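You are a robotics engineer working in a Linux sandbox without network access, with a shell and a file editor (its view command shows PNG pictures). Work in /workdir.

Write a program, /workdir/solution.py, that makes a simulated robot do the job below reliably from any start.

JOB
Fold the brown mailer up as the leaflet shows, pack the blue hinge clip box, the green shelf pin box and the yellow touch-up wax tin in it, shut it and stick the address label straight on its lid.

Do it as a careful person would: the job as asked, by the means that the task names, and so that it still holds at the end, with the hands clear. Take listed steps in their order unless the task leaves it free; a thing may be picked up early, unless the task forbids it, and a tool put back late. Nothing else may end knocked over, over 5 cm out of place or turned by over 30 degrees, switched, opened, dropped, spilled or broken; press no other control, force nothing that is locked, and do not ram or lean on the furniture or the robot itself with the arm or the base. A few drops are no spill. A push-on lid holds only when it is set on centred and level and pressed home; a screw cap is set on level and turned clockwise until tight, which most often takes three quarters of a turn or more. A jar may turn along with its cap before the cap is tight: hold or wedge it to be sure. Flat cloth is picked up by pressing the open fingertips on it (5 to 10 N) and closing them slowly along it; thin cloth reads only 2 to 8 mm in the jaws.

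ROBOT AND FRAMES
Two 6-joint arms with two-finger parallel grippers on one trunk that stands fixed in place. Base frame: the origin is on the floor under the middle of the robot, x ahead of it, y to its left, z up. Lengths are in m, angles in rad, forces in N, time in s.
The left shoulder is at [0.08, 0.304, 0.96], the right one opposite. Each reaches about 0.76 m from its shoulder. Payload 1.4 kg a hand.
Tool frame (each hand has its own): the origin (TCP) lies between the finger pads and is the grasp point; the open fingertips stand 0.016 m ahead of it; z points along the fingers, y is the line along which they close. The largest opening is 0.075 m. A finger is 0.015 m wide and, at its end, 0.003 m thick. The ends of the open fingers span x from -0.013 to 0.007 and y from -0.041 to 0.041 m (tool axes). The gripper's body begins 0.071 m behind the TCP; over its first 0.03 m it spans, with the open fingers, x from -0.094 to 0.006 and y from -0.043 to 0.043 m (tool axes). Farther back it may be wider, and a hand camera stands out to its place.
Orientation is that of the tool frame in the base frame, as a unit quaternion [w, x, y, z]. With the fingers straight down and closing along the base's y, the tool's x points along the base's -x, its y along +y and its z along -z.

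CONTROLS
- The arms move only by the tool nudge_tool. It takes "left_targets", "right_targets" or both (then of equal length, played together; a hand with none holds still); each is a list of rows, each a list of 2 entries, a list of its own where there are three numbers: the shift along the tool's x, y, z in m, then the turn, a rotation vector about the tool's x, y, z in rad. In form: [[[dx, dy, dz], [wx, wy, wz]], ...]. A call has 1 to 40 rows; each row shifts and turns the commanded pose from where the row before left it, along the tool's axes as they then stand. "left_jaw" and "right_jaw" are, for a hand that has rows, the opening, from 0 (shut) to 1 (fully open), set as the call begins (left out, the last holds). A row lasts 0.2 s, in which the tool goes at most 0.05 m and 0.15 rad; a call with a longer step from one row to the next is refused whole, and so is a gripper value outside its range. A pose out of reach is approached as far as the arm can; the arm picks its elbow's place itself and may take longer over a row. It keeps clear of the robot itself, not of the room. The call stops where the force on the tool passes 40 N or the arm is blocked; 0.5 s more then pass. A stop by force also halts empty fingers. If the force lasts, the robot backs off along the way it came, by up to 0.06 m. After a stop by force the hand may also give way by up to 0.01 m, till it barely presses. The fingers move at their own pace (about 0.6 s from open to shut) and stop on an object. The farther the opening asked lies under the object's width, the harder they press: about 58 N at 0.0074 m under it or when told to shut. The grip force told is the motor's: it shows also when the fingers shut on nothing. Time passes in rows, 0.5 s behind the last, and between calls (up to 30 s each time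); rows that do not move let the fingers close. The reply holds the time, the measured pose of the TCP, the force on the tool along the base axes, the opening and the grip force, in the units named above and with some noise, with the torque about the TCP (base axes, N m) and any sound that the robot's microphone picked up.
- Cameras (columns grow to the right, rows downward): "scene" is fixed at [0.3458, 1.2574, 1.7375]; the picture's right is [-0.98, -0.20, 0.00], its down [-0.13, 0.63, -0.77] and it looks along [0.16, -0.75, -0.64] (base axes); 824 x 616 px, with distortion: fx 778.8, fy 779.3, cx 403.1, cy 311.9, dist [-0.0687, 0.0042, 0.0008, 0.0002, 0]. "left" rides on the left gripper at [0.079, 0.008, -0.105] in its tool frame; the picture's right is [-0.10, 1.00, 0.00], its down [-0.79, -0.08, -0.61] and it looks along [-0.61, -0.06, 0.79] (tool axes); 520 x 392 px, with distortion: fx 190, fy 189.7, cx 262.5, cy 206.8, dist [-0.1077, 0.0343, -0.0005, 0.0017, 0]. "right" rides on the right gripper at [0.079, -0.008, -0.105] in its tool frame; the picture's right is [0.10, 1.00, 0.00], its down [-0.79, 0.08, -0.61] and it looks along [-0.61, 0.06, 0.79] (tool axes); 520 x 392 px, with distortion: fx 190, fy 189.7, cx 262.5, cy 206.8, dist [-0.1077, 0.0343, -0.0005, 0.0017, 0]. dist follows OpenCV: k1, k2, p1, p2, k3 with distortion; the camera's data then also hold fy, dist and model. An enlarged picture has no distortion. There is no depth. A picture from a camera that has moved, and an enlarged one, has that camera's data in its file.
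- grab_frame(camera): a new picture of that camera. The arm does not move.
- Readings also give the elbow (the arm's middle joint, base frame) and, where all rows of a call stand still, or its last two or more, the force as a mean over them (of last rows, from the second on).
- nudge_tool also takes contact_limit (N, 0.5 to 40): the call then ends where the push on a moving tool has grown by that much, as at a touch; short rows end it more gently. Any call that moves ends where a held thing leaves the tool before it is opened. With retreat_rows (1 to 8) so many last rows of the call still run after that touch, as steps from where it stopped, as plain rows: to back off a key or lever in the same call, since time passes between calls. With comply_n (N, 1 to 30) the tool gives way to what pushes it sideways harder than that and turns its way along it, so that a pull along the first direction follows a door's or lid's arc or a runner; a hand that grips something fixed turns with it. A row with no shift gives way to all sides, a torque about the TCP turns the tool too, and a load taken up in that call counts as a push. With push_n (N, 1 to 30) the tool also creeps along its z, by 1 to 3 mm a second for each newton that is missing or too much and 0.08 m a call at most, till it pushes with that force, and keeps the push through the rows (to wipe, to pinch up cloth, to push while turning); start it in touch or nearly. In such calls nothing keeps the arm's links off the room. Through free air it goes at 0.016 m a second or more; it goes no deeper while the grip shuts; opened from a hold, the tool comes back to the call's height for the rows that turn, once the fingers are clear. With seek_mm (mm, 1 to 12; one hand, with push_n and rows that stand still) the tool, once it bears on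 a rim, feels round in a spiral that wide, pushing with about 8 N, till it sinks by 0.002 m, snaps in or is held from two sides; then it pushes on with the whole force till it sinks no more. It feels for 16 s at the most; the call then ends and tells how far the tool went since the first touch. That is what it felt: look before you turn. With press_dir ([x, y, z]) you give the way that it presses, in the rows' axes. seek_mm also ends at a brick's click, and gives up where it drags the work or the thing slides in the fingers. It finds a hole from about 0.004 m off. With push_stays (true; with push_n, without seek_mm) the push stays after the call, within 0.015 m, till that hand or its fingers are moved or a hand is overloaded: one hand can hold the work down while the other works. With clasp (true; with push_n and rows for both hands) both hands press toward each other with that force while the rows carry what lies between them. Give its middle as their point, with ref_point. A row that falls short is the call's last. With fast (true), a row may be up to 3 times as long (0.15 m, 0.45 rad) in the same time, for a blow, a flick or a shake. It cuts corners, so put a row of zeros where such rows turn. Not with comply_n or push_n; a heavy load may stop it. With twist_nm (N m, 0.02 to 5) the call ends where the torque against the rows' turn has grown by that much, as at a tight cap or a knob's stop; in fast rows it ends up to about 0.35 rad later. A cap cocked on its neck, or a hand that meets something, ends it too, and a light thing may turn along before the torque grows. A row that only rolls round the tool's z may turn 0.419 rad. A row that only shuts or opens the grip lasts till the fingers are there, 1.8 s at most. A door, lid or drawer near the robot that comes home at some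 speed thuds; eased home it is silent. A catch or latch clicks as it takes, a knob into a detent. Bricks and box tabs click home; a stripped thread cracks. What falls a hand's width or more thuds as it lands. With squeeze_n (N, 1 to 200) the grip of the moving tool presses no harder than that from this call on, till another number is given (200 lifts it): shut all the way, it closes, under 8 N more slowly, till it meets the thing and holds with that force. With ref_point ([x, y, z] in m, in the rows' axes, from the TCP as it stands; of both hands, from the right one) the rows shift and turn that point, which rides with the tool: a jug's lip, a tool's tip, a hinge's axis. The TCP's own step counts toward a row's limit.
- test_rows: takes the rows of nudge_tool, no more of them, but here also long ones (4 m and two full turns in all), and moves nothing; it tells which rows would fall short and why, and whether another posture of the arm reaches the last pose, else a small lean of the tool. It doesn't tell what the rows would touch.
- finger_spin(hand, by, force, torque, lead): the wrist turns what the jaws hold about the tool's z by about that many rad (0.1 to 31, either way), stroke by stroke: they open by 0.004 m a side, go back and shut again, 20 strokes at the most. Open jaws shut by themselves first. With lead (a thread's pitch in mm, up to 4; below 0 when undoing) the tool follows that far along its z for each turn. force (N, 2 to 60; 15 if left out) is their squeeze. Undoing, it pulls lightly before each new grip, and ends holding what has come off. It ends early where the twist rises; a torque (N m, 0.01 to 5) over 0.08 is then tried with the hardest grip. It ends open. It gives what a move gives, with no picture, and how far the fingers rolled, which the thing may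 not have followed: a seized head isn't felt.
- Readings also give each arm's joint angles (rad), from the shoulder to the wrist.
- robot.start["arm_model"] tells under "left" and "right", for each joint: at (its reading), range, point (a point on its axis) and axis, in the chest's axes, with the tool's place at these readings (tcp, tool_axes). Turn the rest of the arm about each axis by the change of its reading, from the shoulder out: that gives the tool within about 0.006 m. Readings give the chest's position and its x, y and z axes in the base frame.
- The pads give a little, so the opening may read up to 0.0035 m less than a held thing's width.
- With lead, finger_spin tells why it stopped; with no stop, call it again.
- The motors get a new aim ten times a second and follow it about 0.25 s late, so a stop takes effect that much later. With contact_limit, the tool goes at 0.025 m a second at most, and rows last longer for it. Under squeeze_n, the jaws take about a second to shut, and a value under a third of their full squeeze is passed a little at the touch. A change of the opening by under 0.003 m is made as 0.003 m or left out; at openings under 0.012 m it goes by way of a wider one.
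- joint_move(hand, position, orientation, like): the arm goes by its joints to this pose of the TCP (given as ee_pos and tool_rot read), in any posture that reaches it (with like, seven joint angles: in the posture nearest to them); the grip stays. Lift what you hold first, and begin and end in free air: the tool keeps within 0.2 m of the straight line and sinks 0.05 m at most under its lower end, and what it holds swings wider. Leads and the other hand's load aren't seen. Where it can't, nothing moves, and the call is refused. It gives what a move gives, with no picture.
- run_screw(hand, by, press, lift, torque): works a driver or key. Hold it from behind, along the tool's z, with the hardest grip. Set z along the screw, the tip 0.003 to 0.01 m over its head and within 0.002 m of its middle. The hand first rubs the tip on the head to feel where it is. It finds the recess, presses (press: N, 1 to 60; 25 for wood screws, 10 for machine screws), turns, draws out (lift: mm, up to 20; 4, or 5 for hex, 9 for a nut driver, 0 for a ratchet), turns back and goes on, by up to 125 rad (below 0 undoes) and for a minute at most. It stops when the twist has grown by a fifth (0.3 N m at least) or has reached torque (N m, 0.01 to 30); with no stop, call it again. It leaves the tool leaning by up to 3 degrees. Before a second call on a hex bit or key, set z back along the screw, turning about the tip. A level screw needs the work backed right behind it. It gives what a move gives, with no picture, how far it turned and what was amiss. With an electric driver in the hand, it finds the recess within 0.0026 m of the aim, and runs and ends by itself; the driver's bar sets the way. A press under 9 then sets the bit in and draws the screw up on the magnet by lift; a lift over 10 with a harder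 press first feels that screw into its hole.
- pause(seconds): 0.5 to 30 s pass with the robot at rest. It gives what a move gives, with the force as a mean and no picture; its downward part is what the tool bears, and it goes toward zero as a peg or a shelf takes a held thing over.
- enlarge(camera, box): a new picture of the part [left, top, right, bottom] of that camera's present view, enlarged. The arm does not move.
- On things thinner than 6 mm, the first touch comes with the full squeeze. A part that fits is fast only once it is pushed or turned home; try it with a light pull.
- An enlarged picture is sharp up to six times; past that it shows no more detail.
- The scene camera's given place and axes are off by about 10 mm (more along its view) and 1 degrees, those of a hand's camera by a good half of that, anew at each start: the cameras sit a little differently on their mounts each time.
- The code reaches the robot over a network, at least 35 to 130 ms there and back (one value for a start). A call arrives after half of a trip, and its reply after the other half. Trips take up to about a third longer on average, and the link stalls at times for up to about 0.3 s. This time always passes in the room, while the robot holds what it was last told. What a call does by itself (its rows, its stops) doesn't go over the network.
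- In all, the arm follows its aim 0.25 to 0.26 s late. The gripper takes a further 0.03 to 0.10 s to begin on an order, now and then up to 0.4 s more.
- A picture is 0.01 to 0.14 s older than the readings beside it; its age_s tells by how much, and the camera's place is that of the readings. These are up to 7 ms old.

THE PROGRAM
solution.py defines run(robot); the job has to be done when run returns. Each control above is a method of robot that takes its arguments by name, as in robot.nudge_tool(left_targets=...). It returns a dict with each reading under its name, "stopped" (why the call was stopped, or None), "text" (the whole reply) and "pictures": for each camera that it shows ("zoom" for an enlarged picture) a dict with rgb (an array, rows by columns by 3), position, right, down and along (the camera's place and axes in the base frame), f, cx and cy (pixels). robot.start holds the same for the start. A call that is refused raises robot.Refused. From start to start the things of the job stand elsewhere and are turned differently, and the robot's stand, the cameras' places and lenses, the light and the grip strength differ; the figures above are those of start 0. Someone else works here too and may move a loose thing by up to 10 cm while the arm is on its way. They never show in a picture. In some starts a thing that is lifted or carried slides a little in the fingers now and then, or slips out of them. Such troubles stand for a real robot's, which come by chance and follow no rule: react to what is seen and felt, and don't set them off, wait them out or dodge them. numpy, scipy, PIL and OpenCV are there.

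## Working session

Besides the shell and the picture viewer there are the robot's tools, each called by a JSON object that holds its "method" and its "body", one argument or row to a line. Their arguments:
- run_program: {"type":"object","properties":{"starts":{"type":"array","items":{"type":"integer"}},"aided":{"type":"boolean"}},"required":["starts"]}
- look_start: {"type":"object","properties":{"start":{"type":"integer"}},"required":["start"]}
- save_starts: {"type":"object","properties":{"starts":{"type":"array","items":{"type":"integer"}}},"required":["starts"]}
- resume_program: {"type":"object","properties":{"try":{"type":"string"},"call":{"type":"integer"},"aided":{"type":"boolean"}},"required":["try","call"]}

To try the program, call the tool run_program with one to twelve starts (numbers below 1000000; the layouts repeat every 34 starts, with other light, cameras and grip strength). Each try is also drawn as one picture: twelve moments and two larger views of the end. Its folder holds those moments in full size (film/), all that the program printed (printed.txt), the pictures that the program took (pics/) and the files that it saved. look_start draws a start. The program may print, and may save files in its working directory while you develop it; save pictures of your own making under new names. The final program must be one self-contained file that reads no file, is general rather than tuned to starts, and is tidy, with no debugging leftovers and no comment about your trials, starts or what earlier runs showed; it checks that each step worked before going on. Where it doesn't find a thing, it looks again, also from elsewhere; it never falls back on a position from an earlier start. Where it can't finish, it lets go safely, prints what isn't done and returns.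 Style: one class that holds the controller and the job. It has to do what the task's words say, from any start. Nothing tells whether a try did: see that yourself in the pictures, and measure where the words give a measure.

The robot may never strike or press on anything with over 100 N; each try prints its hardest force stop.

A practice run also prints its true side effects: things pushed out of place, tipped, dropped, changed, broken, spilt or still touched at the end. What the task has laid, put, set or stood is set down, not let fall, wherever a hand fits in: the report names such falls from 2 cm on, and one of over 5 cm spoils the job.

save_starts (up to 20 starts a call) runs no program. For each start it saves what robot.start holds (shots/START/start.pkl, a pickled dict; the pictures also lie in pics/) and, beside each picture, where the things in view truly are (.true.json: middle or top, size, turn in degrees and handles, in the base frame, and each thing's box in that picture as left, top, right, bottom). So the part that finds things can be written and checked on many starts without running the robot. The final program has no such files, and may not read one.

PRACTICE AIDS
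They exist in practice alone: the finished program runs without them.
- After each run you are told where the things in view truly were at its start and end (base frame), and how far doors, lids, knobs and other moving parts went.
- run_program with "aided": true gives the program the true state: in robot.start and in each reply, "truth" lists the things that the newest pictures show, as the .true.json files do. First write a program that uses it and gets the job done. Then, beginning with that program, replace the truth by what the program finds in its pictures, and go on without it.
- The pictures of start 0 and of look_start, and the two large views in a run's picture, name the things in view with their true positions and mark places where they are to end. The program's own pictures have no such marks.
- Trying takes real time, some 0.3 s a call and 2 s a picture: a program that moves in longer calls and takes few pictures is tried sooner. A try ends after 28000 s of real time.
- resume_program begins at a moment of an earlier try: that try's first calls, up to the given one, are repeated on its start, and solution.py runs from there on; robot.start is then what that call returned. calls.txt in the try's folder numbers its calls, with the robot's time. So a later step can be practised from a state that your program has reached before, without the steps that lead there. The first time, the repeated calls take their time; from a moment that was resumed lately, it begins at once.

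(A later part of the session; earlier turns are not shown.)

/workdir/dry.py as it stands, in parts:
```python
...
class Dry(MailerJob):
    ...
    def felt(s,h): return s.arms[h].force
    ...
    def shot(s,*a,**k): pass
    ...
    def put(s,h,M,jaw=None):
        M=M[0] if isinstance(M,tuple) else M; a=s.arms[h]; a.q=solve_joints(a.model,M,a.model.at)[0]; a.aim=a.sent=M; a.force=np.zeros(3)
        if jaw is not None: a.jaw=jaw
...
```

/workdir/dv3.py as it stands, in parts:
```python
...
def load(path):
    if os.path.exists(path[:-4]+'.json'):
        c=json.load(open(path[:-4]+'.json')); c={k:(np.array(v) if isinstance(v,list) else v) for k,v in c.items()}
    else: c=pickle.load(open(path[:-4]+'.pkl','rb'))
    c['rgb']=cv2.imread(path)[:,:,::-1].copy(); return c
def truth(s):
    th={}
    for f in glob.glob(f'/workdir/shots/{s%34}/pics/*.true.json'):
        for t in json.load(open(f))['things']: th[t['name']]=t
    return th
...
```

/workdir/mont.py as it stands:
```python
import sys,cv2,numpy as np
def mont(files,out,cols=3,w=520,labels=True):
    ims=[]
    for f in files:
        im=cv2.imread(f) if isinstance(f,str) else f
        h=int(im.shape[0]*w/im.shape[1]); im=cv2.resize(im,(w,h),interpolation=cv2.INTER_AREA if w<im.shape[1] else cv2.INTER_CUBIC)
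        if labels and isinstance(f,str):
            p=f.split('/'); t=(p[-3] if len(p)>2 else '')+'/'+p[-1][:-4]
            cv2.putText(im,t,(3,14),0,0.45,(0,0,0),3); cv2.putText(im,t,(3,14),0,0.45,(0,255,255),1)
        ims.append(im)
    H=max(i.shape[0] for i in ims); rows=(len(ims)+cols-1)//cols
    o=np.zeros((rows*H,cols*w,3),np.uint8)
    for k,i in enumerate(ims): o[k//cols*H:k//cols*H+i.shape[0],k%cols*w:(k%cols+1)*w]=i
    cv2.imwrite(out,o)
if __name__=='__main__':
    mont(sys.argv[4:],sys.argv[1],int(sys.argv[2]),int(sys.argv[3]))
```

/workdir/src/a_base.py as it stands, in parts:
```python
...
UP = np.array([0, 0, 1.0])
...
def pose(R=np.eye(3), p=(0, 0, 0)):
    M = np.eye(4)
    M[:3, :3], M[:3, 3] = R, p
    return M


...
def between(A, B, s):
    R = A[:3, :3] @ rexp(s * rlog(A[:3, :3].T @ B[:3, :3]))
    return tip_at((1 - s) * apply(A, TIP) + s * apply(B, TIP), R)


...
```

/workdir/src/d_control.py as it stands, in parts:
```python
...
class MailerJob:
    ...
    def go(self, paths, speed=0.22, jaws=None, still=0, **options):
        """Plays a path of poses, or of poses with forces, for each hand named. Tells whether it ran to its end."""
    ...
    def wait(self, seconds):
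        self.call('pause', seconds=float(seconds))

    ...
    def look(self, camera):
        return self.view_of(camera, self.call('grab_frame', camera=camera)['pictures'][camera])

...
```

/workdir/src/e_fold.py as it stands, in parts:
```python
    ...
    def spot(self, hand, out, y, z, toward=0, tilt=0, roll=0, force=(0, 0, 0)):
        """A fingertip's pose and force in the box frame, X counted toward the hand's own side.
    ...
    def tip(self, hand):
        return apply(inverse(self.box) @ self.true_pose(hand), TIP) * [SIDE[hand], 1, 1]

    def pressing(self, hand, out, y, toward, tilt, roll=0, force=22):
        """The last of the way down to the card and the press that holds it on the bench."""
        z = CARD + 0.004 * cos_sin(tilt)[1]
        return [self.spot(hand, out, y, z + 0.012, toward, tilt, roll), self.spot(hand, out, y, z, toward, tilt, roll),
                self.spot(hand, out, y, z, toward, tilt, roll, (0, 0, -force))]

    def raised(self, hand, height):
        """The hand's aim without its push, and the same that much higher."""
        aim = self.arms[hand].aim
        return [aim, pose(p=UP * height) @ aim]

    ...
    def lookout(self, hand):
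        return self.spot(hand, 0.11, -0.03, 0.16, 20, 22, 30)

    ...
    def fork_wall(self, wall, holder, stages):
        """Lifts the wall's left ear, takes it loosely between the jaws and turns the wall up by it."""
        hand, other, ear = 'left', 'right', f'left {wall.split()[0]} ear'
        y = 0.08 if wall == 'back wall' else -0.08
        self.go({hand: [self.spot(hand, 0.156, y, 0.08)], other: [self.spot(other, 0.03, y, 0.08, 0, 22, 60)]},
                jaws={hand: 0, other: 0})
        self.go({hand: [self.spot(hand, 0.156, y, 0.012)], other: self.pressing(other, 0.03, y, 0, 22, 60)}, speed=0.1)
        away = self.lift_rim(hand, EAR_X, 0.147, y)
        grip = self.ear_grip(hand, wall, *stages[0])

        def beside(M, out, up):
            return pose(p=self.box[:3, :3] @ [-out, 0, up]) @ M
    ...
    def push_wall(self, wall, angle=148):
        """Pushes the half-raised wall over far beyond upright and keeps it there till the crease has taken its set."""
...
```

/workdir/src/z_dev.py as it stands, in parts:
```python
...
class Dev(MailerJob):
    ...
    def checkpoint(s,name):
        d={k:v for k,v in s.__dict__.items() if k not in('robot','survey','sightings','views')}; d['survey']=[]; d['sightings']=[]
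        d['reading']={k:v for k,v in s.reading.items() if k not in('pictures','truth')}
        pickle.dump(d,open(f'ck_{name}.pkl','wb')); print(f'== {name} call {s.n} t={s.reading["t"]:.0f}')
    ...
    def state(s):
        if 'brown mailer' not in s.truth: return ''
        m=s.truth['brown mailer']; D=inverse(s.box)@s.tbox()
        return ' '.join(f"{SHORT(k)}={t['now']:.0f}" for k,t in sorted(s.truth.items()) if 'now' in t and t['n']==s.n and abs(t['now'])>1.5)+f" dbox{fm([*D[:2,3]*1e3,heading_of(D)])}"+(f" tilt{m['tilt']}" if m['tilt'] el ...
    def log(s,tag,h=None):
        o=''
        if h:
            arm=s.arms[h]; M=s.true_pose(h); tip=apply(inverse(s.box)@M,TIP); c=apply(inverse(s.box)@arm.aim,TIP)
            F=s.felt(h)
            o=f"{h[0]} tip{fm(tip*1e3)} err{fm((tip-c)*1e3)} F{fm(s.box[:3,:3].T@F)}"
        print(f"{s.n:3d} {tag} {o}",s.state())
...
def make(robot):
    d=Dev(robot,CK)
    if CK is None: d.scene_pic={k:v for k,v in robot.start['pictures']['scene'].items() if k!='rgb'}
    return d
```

```bash
cd /workdir && cat > t1.py <<'E'
exec(open('/workdir/dry.py').read())
D=Dry(angles={'back wall':84},thr=0.03)
D.put('left',D.lookout('left'),0); D.put('right',D.spot('right',-0.01,-0.03,0.006,80,46,80),0)
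D.go({'right':D.raised('right',0.03)+[D.lookout('right')]})
E
python3 t1.py; tail -8 runs/036_start32/calls.txt | cut -c1-600; python3 mont.py v/a.png 3 520 runs/036_start32/p068_left.png runs/036_start32/p070_left.png runs/036_start32/p071_right.png runs/036_start32/film/10_122s.png runs/036_start32/film/11_127s.png runs/036_start32/p061_scene.png
```

```text
 1 rows12 r[110 -30 160] rfin-bench:8 rpal-bench:23 HANDS:22
64 116.0 s nudge_tool
65 117.0 s nudge_tool
66 118.9 s nudge_tool
67 122.4 s nudge_tool
68 122.5 s grab_frame
69 127.0 s nudge_tool
70 127.1 s grab_frame
71 127.2 s grab_frame
```

View /workdir/v/a.png

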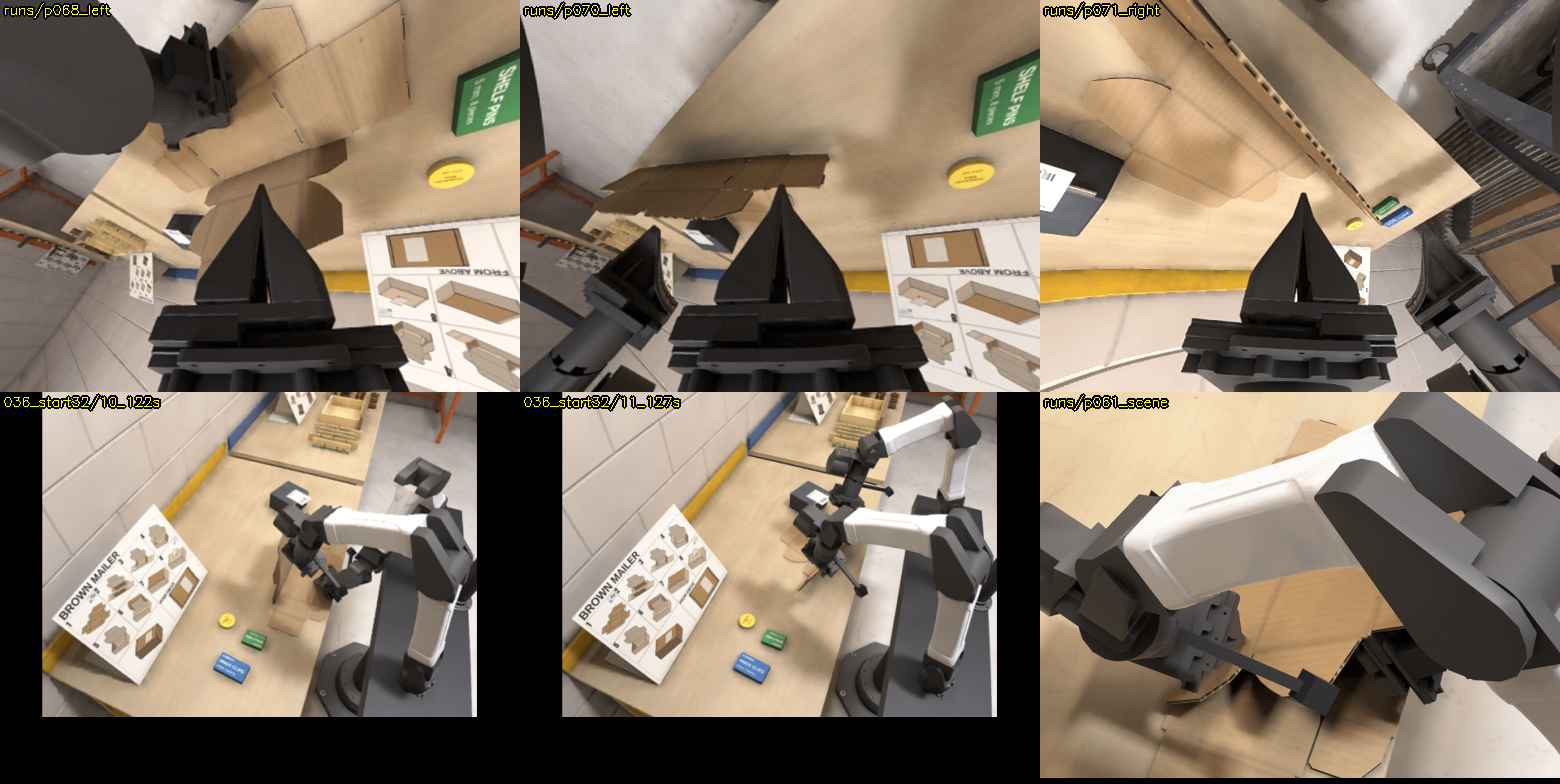

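```bash
cd /workdir && cat > e2.py <<'E'
def run(robot):
    d=make(robot)
    d.push_wall('back wall'); d.checkpoint('bpushed')
    a=d.arms['right'].aim
    d.log('before','right')
    d.go({'right':[a]},still=1); d.log('unloaded','right'); d.look('left')
    for h in (0.005,0.015,0.03):
        d.go({'right':[pose(p=UP*h)@a]},still=1); d.log('up','right'); d.look('left'); d.log('')
    d.look('right'); d.shot()
    b=pose(p=UP*0.03)@a; c=d.lookout('right')[0]
    for u in (0.25,0.5,1):
        d.go({'right':[between(b,c,u)]},still=1); d.look('left'); d.log('way','right')
E
./mk e2.py 36 bfork
```

```text
resume 036_start32 call 52
```

{"method": "resume_program", "body": {
  "try": "036_start32",
  "call": 52,
  "aided": true
}}

```text
start 32: the program ran to its end; ended at 133 s after 32 calls; force stops 0; side effects: none; picture: runs/037_start32/film.png
truly, at the start (base frame, m): brown mailer middle [0.418, -0.009, 0.741], turned -96.0 degrees; blue hinge clip box middle [0.505, 0.387, 0.749], turned 174.0 degrees; brown mailer inside top [0.422, -0.01, 0.743], turned -96.0 degrees; green shelf pin box middle [0.487, 0.286, 0.748], turned 15.0 degrees; yellow touch-up wax tin middle [0.572, 0.26, 0.748], turned -102.0 degrees; address label middle [0.525, -0.321, 0.815], turned -111.0 degrees; brown mailer left front ear middle [0.347, 0.118, 0.741], turned to -0.0 degrees (shut 90.0, open 0.0); brown mailer left inner wall middle [0.438, 0.183, 0.741], turned to 0.0 degrees (shut 90.0, open 0.0); brown mailer left wall top middle [0.434, 0.151, 0.741], turned to 0.0 degrees (shut 90.0, open 0.0); brown mailer right inner wall middle [0.399, -0.202, 0.741], turned to 0.0 degrees (shut 90.0, open 0.0); brown mailer left outer wall middle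 [0.431, 0.118, 0.741], turned to -0.0 degrees (shut 90.0, open 0.0); label feeder middle [0.565, -0.336, 0.777], turned -111.0 degrees; brown mailer right wall top middle [0.403, -0.17, 0.741], turned to 0.0 degrees (shut 90.0, open 0.0); brown mailer right front ear middle [0.323, -0.12, 0.741], turned to -0.0 degrees (shut 90.0, open 0.0); brown mailer front wall middle [0.334, -0.001, 0.741], turned to 0.0 degrees (shut 90.0, open 0.0); brown mailer left back ear middle [0.513, 0.101, 0.741], turned to 0.0 degrees (shut 90.0, open 0.0)
truly, at the end (base frame, m): brown mailer middle [0.368, -0.107, 0.795], turned -111.0 degrees; blue hinge clip box middle [0.505, 0.387, 0.749], turned 174.0 degrees; brown mailer inside top [0.371, -0.108, 0.792], turned -111.0 degrees; green shelf pin box middle [0.476, 0.285, 0.748], turned -3.0 degrees; yellow touch-up wax tin middle [0.577, 0.258, 0.748], turned -98.0 degrees; address label middle [0.525, -0.321, 0.815], turned -111.0 degrees; brown mailer front wall middle [0.344, -0.097, 0.876], turned to 1.2 degrees (shut 90.0, open 0.0); brown mailer left front ear middle [0.387, 0.014, 0.874], turned to 0.0 degrees (shut 90.0, open 0.0); brown mailer right front ear middle [0.301, -0.208, 0.876], turned to 0.0 degrees (shut 90.0, open 0.0); brown mailer left inner wall middle [0.439, 0.073, 0.794], turned to 0.3 degrees (shut 90.0, open 0.0); brown mailer left wall top middle [0.427, 0.043, 0.794], turned to 0.5 degrees (shut 90.0, open 0.0); brown mailer left outer wall middle [0.415, 0.012, 0.795], turned to 0.5 degrees (shut 90.0, open 0.0); brown mailer right outer wall middle [0.322, -0.226, 0.796], turned to 0.4 degrees (shut 90.0, open 0.0); brown mailer back wall middle [0.412, -0.124, 0.743], turned to 71.4 degrees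 (shut 90.0, open 0.0); brown mailer right wall top middle [0.311, -0.257, 0.797], turned to 0.3 degrees (shut 90.0, open 0.0); brown mailer right back ear middle [0.368, -0.235, 0.743], turned to -2.6 degrees (shut 90.0, open 0.0)
truly, parts that move: brown mailer left front ear turns from 90 (shut) to 0 (open) degrees: -0 at the start, -0 to -0 on the way, 0 at the end; brown mailer left inner wall turns from 90 (shut) to 0 (open) degrees: 0 at the start, 0 to 0.3 on the way, 0.3 at the end; brown mailer left wall top turns from 90 (shut) to 0 (open) degrees: 0 at the start, 0 to 0.5 on the way, 0.5 at the end; brown mailer right inner wall turns from 90 (shut) to 0 (open) degrees: 0 at the start, 0 to 0 on the way, -0 at the end; brown mailer left outer wall turns from 90 (shut) to 0 (open) degrees: -0 at the start, -0 to 1.9 on the way, 0.5 at the end; brown mailer right wall top turns from 90 (shut) to 0 (open) degrees: 0 at the start, 0 to 0.4 on the way, 0.3 at the end; brown mailer right front ear turns from 90 (shut) to 0 (open) degrees: -0 at the start, -0 to -0 on the way, 0 at the end; brown mailer front wall turns from 90 (shut) to 0 (open) degrees: 0 at the start, 0 to 2.4 on the way, 1.2 at the end
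   IK 53 left [0.010 0.073] [-0.05 1.50 0.26 1.54 0.45 -0.41]
 54 behind l tip[-82 99 26] err[0 1 2] F[-0 -0 -0] bw=52 lbe=2 dbox[-4 -0 1]
 55 push 90 l tip[-80 64 44] err[-2 2 -3] F[0 -4 0] bw=90 lbe=3 dbox[-4 -0 1]
 56 push 120 l tip[-75 30 38] err[-2 -9 -6] F[-0 -4 -2] bw=134 dbox[-4 -0 1]
 57 push 148 l tip[-73 32 34] err[-3 11 2] F[1 -4 -7] bw=137 lbe=-6 dbox[-4 -0 1]
 60 settled l tip[-69 27 33] err[1 6 2] F[1 -7 -5] bw=142 lbe=-17 lid=-2 dbox[-4 -0 1]
 65 dwelt l tip[-68 22 34] err[2 1 3] F[-0 -8 -7] bw=144 lbe=-21 lid=-4 dbox[-4 -0 1]
 68 track 0.66 n305 bw:84 lbe:-3 lid:-0 | bw=84 lbe=-2 dbox[-4 -1 0]
== bpushed call 68 t=122
 68 before r tip[-9 -35 6] err[2 -2 0] F[0 1 -25] bw=84 lbe=-2 dbox[-4 -1 0]
 69 unloaded r tip[-8 -34 7] err[2 -1 1] F[-1 2 -3] bw=84 lbe=-2 dbox[-5 -1 0]
 71 up r tip[-9 -35 11] err[1 -1 0] F[-0 1 -2] bw=83 lbe=-2 dbox[-6 -1 0] tilt1
 72   bw=83 lbe=-2 dbox[-6 -1 0] tilt1
 73 up r tip[-11 -34 22] err[-1 -0 2] F[-0 1 -2] bw=82 lbe=-2 low=2 rbe=-7 dbox[-8 -1 0] tilt6
 74   bw=82 lbe=-2 low=2 rbe=-7 dbox[-8 -1 0] tilt6
 75 up r tip[-10 -35 37] err[0 -1 1] F[-0 1 -2] bw=81 lbe=-2 low=2 rbe=-7 dbox[-7 -2 0] tilt11
 76   bw=81 lbe=-2 low=2 rbe=-7 dbox[-7 -2 0] tilt11
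 80 way r tip[20 -34 65] err[0 -2 -2] F[0 -0 0] bw=76 lbe=-2 low=2 dbox[26 -9 -6] tilt32
 82 way r tip[52 -35 95] err[2 -3 -3] F[-0 0 1] bw=74 lbe=-2 rbe=-7 dbox[58 -18 -9] tilt48
 84 way r tip[112 -32 161] err[2 -2 1] F[0 -0 0] bw=71 rbe=-3 dbox[107 -34 -20] tilt72
```

```bash
cd /workdir && ls runs/037_start32/*.png && python3 mont.py v/a.png 2 700 runs/037_start32/p076_left.png runs/037_start32/p077_right.png runs/037_start32/p078_scene.png runs/037_start32/p082_left.png
```

```text
runs/037_start32/film.png
runs/037_start32/p061_scene.png
runs/037_start32/p068_left.png
runs/037_start32/p070_left.png
runs/037_start32/p072_left.png
runs/037_start32/p074_left.png
runs/037_start32/p076_left.png
runs/037_start32/p077_right.png
runs/037_start32/p078_scene.png
runs/037_start32/p080_left.png
runs/037_start32/p082_left.png
runs/037_start32/p084_left.png
```

View /workdir/v/a.png

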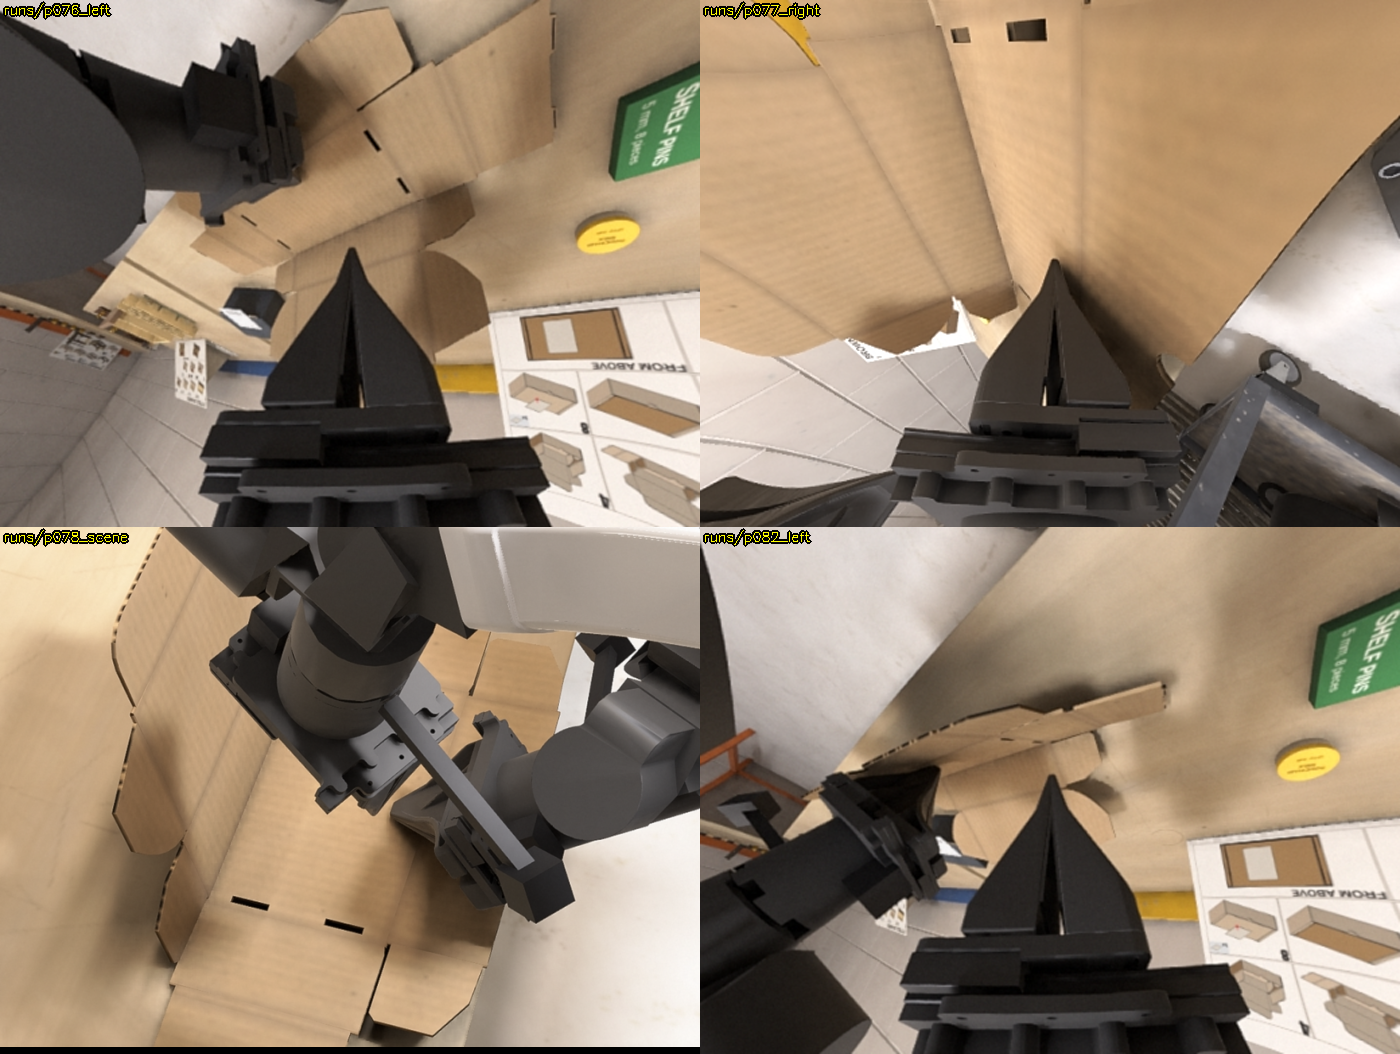

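```bash
cd /workdir && cat > t1.py <<'E'
import pickle,numpy as np
for n in (68,70,72,74,76,80,82,84):
    d=pickle.load(open(f'/workdir/runs/037_start32/p{n:03d}_left.pkl','rb')); T=d['truth']; B=np.linalg.inv(d['box'])
    f=lambda k:np.round((B@np.r_[T[k]['centre'],1])[:3]*1e3).astype(int).tolist() if T[k]['n']==n else None
    print(n,T['brown mailer']['tilt'],{k:f(k) for k in('brown mailer','front wall','left front ear','right front ear','back wall','lid','left inner wall','right inner wall','tuck flap') if k in T})
print(T['brown mailer']); print(T['front wall'])
E
python3 t1.py; cd runs/037_start32; python3 -c "
import cv2
a=cv2.imread('p082_left.png')[130:330,60:380]; b=cv2.imread('p080_left.png')[60:260,60:380]
cv2.imwrite('/workdir/v/a.png',cv2.resize(cv2.vconcat([b,a]),None,fx=3,fy=3,interpolation=cv2.INTER_CUBIC))"
```

```text
68 0 {'brown mailer': [-4, 0, 1], 'front wall': [-3, -85, 2], 'left front ear': [-122, -85, 2], 'right front ear': [116, -83, 2], 'back wall': [-4, 59, 31], 'lid': [-5, 68, 114], 'left inner wall': None, 'right inner wall': None, 'tuck flap': [-5, 78, 193]}
70 0 {'brown mailer': [-5, -1, 1], 'front wall': [-5, -85, 2], 'left front ear': [-124, -84, 2], 'right front ear': [115, -84, 2], 'back wall': [-4, 58, 31], 'lid': [-4, 68, 114], 'left inner wall': None, 'right inner wall': None, 'tuck flap': [-5, 78, 193]}
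72 1 {'brown mailer': [-6, -1, 4], 'front wall': [-6, -86, 6], 'left front ear': [-125, -85, 4], 'right front ear': [113, -84, 8], 'back wall': [-7, 58, 33], 'lid': [-8, 69, 116], 'left inner wall': None, 'right inner wall': None, 'tuck flap': [-10, 80, 195]}
74 6 {'brown mailer': [-8, -1, 13], 'front wall': [-8, -85, 22], 'left front ear': [-127, -85, 15], 'right front ear': [111, -83, 28], 'back wall': [-9, 61, 37], 'lid': [-14, 81, 118], 'left inner wall': None, 'right inner wall': None, 'tuck flap': None}
76 11 {'brown mailer': [-7, -2, 25], 'front wall': [-7, -85, 39], 'left front ear': [-126, -86, 28], 'right front ear': [112, -82, 50], 'back wall': [-9, 62, 45], 'lid': [-18, 88, 124], 'left inner wall': None, 'right inner wall': None, 'tuck flap': None}
80 32 {'brown mailer': [26, -9, 42], 'front wall': [15, -80, 87], 'left front ear': [-103, -68, 77], 'right front ear': [134, -91, 96], 'back wall': [33, 58, 33], 'lid': [34, 119, 90], 'left inner wall': [-166, 11, 30], 'right inner wall': None, 'tuck flap': None}
82 48 {'brown mailer': [58, -18, 66], 'front wall': [44, -74, 129], 'left front ear': [-73, -57, 117], 'right front ear': [162, -90, 140], 'back wall': [70, 45, 39], 'lid': None, 'left inner wall': [-132, 10, 49], 'right inner wall': None, 'tuck flap': None}
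84 72 {'brown mailer': [107, -34, 55], 'front wall': [98, -58, 136], 'left front ear': [-14, -18, 134], 'right front ear': [210, -99, 136], 'back wall': [123, 10, 3], 'lid': None, 'left inner wall': [-75, 32, 54], 'right inner wall': None, 'tuck flap': None}
{'name': 'brown mailer', 'centre': [0.368, -0.107, 0.795], 'size': [0.196, 0.111, 0.003], 'yaw': -111.0, 'tilt': 72, 'foot_top_z': [0.742, 0.849], 'n': 84}
{'name': 'brown mailer front wall', 'centre': [0.344, -0.097, 0.876], 'moves': 'turns', 'axis': [0.36, 0.93, -0.01], 'pivot': [0.352, -0.1, 0.848], 'now': 1.2, 'shut_open': [90.0, 0.0], 'n': 84}
```

View /workdir/v/a.png

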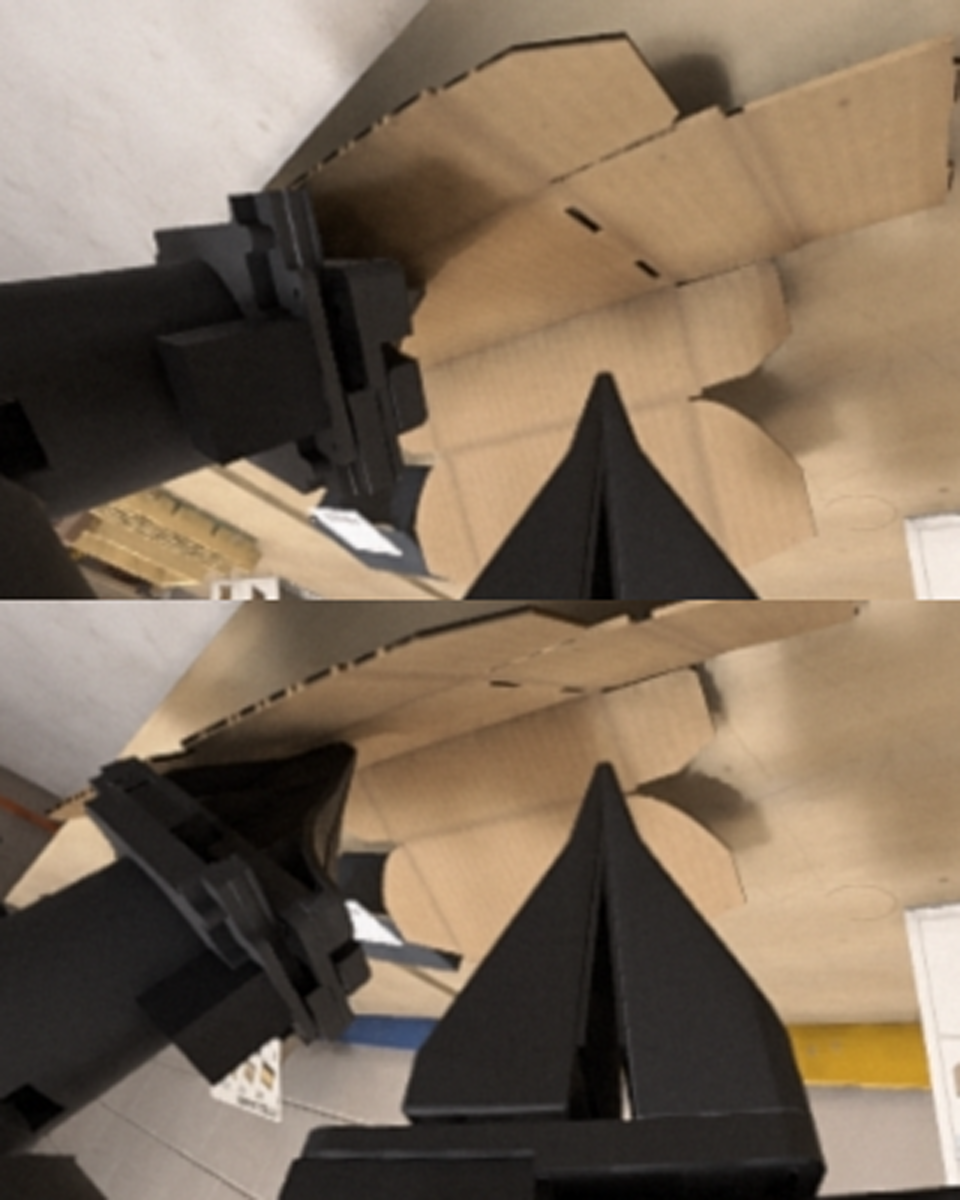

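```bash
cd /workdir && cat > e2.py <<'E'
def run(robot):
    d=make(robot); h='right'
    d.look('left'); d.look('right')
    for (toward,tilt,roll,F,jaw,T) in ((80,46,80,12,0,5),(80,46,80,17,0,5),(80,46,80,22,0,5),(80,46,80,28,0,5),(0,22,60,28,0,5),(0,40,0,28,0,5),(0,40,-90,28,0,5),(80,40,0,28,0,5),(80,40,0,28,0.5,5),(0,40,90,28,0,5),(0,40,90,28,0.6,5)):
        if 'skip' in dir(d): break
        d.go({h:[d.spot(h,0,-0.02,0.03,toward,tilt,roll)]},jaws={h:jaw})
        d.go({h:d.pressing(h,0,-0.02,toward,tilt,roll,F)},speed=0.1); d.wait(T)
        z=d.tip(h)[2]; f=d.felt(h)[2]
        d.go({h:d.raised(h,0.015)},still=1)
        up=d.truth['brown mailer']['centre'][2]-0.741
        print((toward,tilt,roll,F,jaw),f'z{z*1e3:.1f} F{f:.0f} lifted {up*1e3:.0f}',d.state())
        if up>0.002:
            d.go({},jaws={h:0.2},still=2); print('   opened',d.truth['brown mailer']['centre'][2]-0.741,d.state())
            d.go({h:[d.arms[h].aim@pose(p=[0,0,-0.02])]},still=2); print('   back',d.truth['brown mailer']['centre'][2]-0.741,d.state())
E
./mk e2.py 30 slid
```

```text
resume 030_start32 call 33
```

{"method": "resume_program", "body": {
  "try": "030_start32",
  "call": 33,
  "aided": true
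}}

```text
start 32: the program ran to its end; ended at 174 s after 48 calls; force stops 0; side effects: sp box is still touched; picture: runs/038_start32/film.png
truly, at the start (base frame, m): brown mailer middle [0.418, -0.009, 0.741], turned -96.0 degrees; blue hinge clip box middle [0.505, 0.387, 0.749], turned 174.0 degrees; brown mailer inside top [0.422, -0.01, 0.743], turned -96.0 degrees; green shelf pin box middle [0.487, 0.286, 0.748], turned 15.0 degrees; yellow touch-up wax tin middle [0.572, 0.26, 0.748], turned -102.0 degrees; address label middle [0.525, -0.321, 0.815], turned -111.0 degrees; brown mailer left front ear middle [0.347, 0.118, 0.741], turned to -0.0 degrees (shut 90.0, open 0.0); brown mailer left inner wall middle [0.438, 0.183, 0.741], turned to 0.0 degrees (shut 90.0, open 0.0); brown mailer left wall top middle [0.434, 0.151, 0.741], turned to 0.0 degrees (shut 90.0, open 0.0); brown mailer right inner wall middle [0.399, -0.202, 0.741], turned to 0.0 degrees (shut 90.0, open 0.0); brown mailer left outer wall middle [0.431, 0.118, 0.741], turned to -0.0 degrees (shut 90.0, open 0.0); label feeder middle [0.565, -0.336, 0.777], turned -111.0 degrees; brown mailer right wall top middle [0.403, -0.17, 0.741], turned to 0.0 degrees (shut 90.0, open 0.0); brown mailer right front ear middle [0.323, -0.12, 0.741], turned to -0.0 degrees (shut 90.0, open 0.0); brown mailer front wall middle [0.334, -0.001, 0.741], turned to 0.0 degrees (shut 90.0, open 0.0); brown mailer left back ear middle [0.513, 0.101, 0.741], turned to 0.0 degrees (shut 90.0, open 0.0)
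truly, at the end (base frame, m): brown mailer middle [0.401, 0.007, 0.741], turned -91.0 degrees; blue hinge clip box middle [0.505, 0.387, 0.749], turned 174.0 degrees; brown mailer inside top [0.405, 0.007, 0.743], turned -91.0 degrees; green shelf pin box middle [0.487, 0.286, 0.748], turned 15.0 degrees; yellow touch-up wax tin middle [0.572, 0.26, 0.748], turned -102.0 degrees; address label middle [0.525, -0.321, 0.815], turned -111.0 degrees; brown mailer front wall middle [0.316, 0.009, 0.742], turned to 0.3 degrees (shut 90.0, open 0.0); brown mailer back wall middle [0.486, 0.005, 0.742], turned to 0.0 degrees (shut 90.0, open 0.0); brown mailer left front ear middle [0.319, 0.128, 0.742], turned to 1.2 degrees (shut 90.0, open 0.0); brown mailer left outer wall middle [0.403, 0.135, 0.742], turned to 0.2 degrees (shut 90.0, open 0.0); brown mailer right front ear middle [0.315, -0.111, 0.742], turned to 0.1 degrees (shut 90.0, open 0.0); brown mailer right outer wall middle [0.398, -0.121, 0.742], turned to 0.1 degrees (shut 90.0, open 0.0); brown mailer left wall top middle [0.403, 0.168, 0.742], turned to 0.8 degrees (shut 90.0, open 0.0); brown mailer left inner wall middle [0.404, 0.2, 0.743], turned to 0.5 degrees (shut 90.0, open 0.0); brown mailer left back ear middle [0.486, 0.125, 0.742], turned to 0.6 degrees (shut 90.0, open 0.0); brown mailer right wall top middle [0.398, -0.154, 0.742], turned to 0.5 degrees (shut 90.0, open 0.0)
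truly, parts that move: brown mailer left front ear turns from 90 (shut) to 0 (open) degrees: -0 at the start, -0 to 1.2 on the way, 1.2 at the end; brown mailer left inner wall turns from 90 (shut) to 0 (open) degrees: 0 at the start, 0 to 0.5 on the way, 0.5 at the end; brown mailer left wall top turns from 90 (shut) to 0 (open) degrees: 0 at the start, 0 to 0.8 on the way, 0.8 at the end; brown mailer right inner wall turns from 90 (shut) to 0 (open) degrees: 0 at the start, 0 to 0 on the way, -0 at the end; brown mailer left outer wall turns from 90 (shut) to 0 (open) degrees: -0 at the start, -0 to 0.3 on the way, 0.2 at the end; brown mailer right wall top turns from 90 (shut) to 0 (open) degrees: 0 at the start, 0 to 0.5 on the way, 0.5 at the end; brown mailer right front ear turns from 90 (shut) to 0 (open) degrees: -0 at the start, -0 to 0.1 on the way, 0.1 at the end; brown mailer front wall turns from 90 (shut) to 0 (open) degrees: 0 at the start, 0 to 0.3 on the way, 0.3 at the end
(80, 46, 80, 12, 0) z7.7 F-13 lifted 0  dbox[-3 2 1]
(80, 46, 80, 17, 0) z7.6 F-19 lifted 0  dbox[-3 2 1]
(80, 46, 80, 22, 0) z5.9 F-24 lifted 12  dbox[-4 2 1] tilt3
   opened 0.0010000000000000009  dbox[-5 -1 -0]
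   back 0.0010000000000000009  dbox[-5 -1 -0]
(80, 46, 80, 28, 0) z3.0 F-28 lifted 1  dbox[-5 -1 -0]
(0, 22, 60, 28, 0) z1.4 F-28 lifted 1  dbox[-5 -1 -0]
(0, 40, 0, 28, 0) z-0.0 F-27 lifted 1  dbox[-5 -1 -0]
   IK 62 right [0.003 0.076] [0.44 0.70 2.10 -0.01 0.95 2.06]
   IK 63 right [0.003 0.076] [0.44 0.74 2.10 -0.05 0.95 2.06]
   IK 65 right [0.003 0.076] [0.44 0.78 2.10 -0.09 0.95 2.06]
(0, 40, -90, 28, 0) z3.4 F-25 lifted 1  dbox[-5 -1 -0]
(80, 40, 0, 28, 0) z5.1 F-30 lifted 0  dbox[-6 -0 -0]
   !! 71 right hand out of reach, approached as far as the arm can: row 9 (row 9: the arm would meet the robot's body; short by 0.006 m and 0.017 rad)
   !! 73 right hand out of reach, approached as far as the arm can: row 2 (row 2: the arm would meet the robot's body; short by 0.023 m and 0.017 rad)
(80, 40, 0, 28, 0.5) z-0.1 F-1 lifted 0  dbox[-6 -0 -0]
   !! 74 right hand out of reach, approached as far as the arm can: row 1 (row 1: the arm would meet the robot's body; short by 0.006 m and 0.14 rad)
   !! 75 right hand out of reach, approached as far as the arm can: row 1 (row 1: the arm would meet the robot's body; short by 0.006 m and 0.14 rad)
   !! 77 right hand out of reach, approached as far as the arm can: row 2 (row 2: the arm would meet the robot's body; short by 0.021 m and 0.0 rad)
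(0, 40, 90, 28, 0) z-2.2 F-0 lifted 0  dbox[-6 -0 -0]
   !! 78 right hand out of reach, approached as far as the arm can: row 1 (row 1: the arm would meet the robot's body; short by 0.007 m and 0.14 rad)
   !! 79 right hand out of reach, approached as far as the arm can: row 1 (row 1: the arm would meet the robot's body; short by 0.006 m and 0.14 rad)
   !! 81 right hand out of reach, approached as far as the arm can: row 2 (row 2: the arm would meet the robot's body; short by 0.023 m and 0.017 rad)
(0, 40, 90, 28, 0.6) z0.5 F-0 lifted 0  dbox[-6 -0 -0]
```

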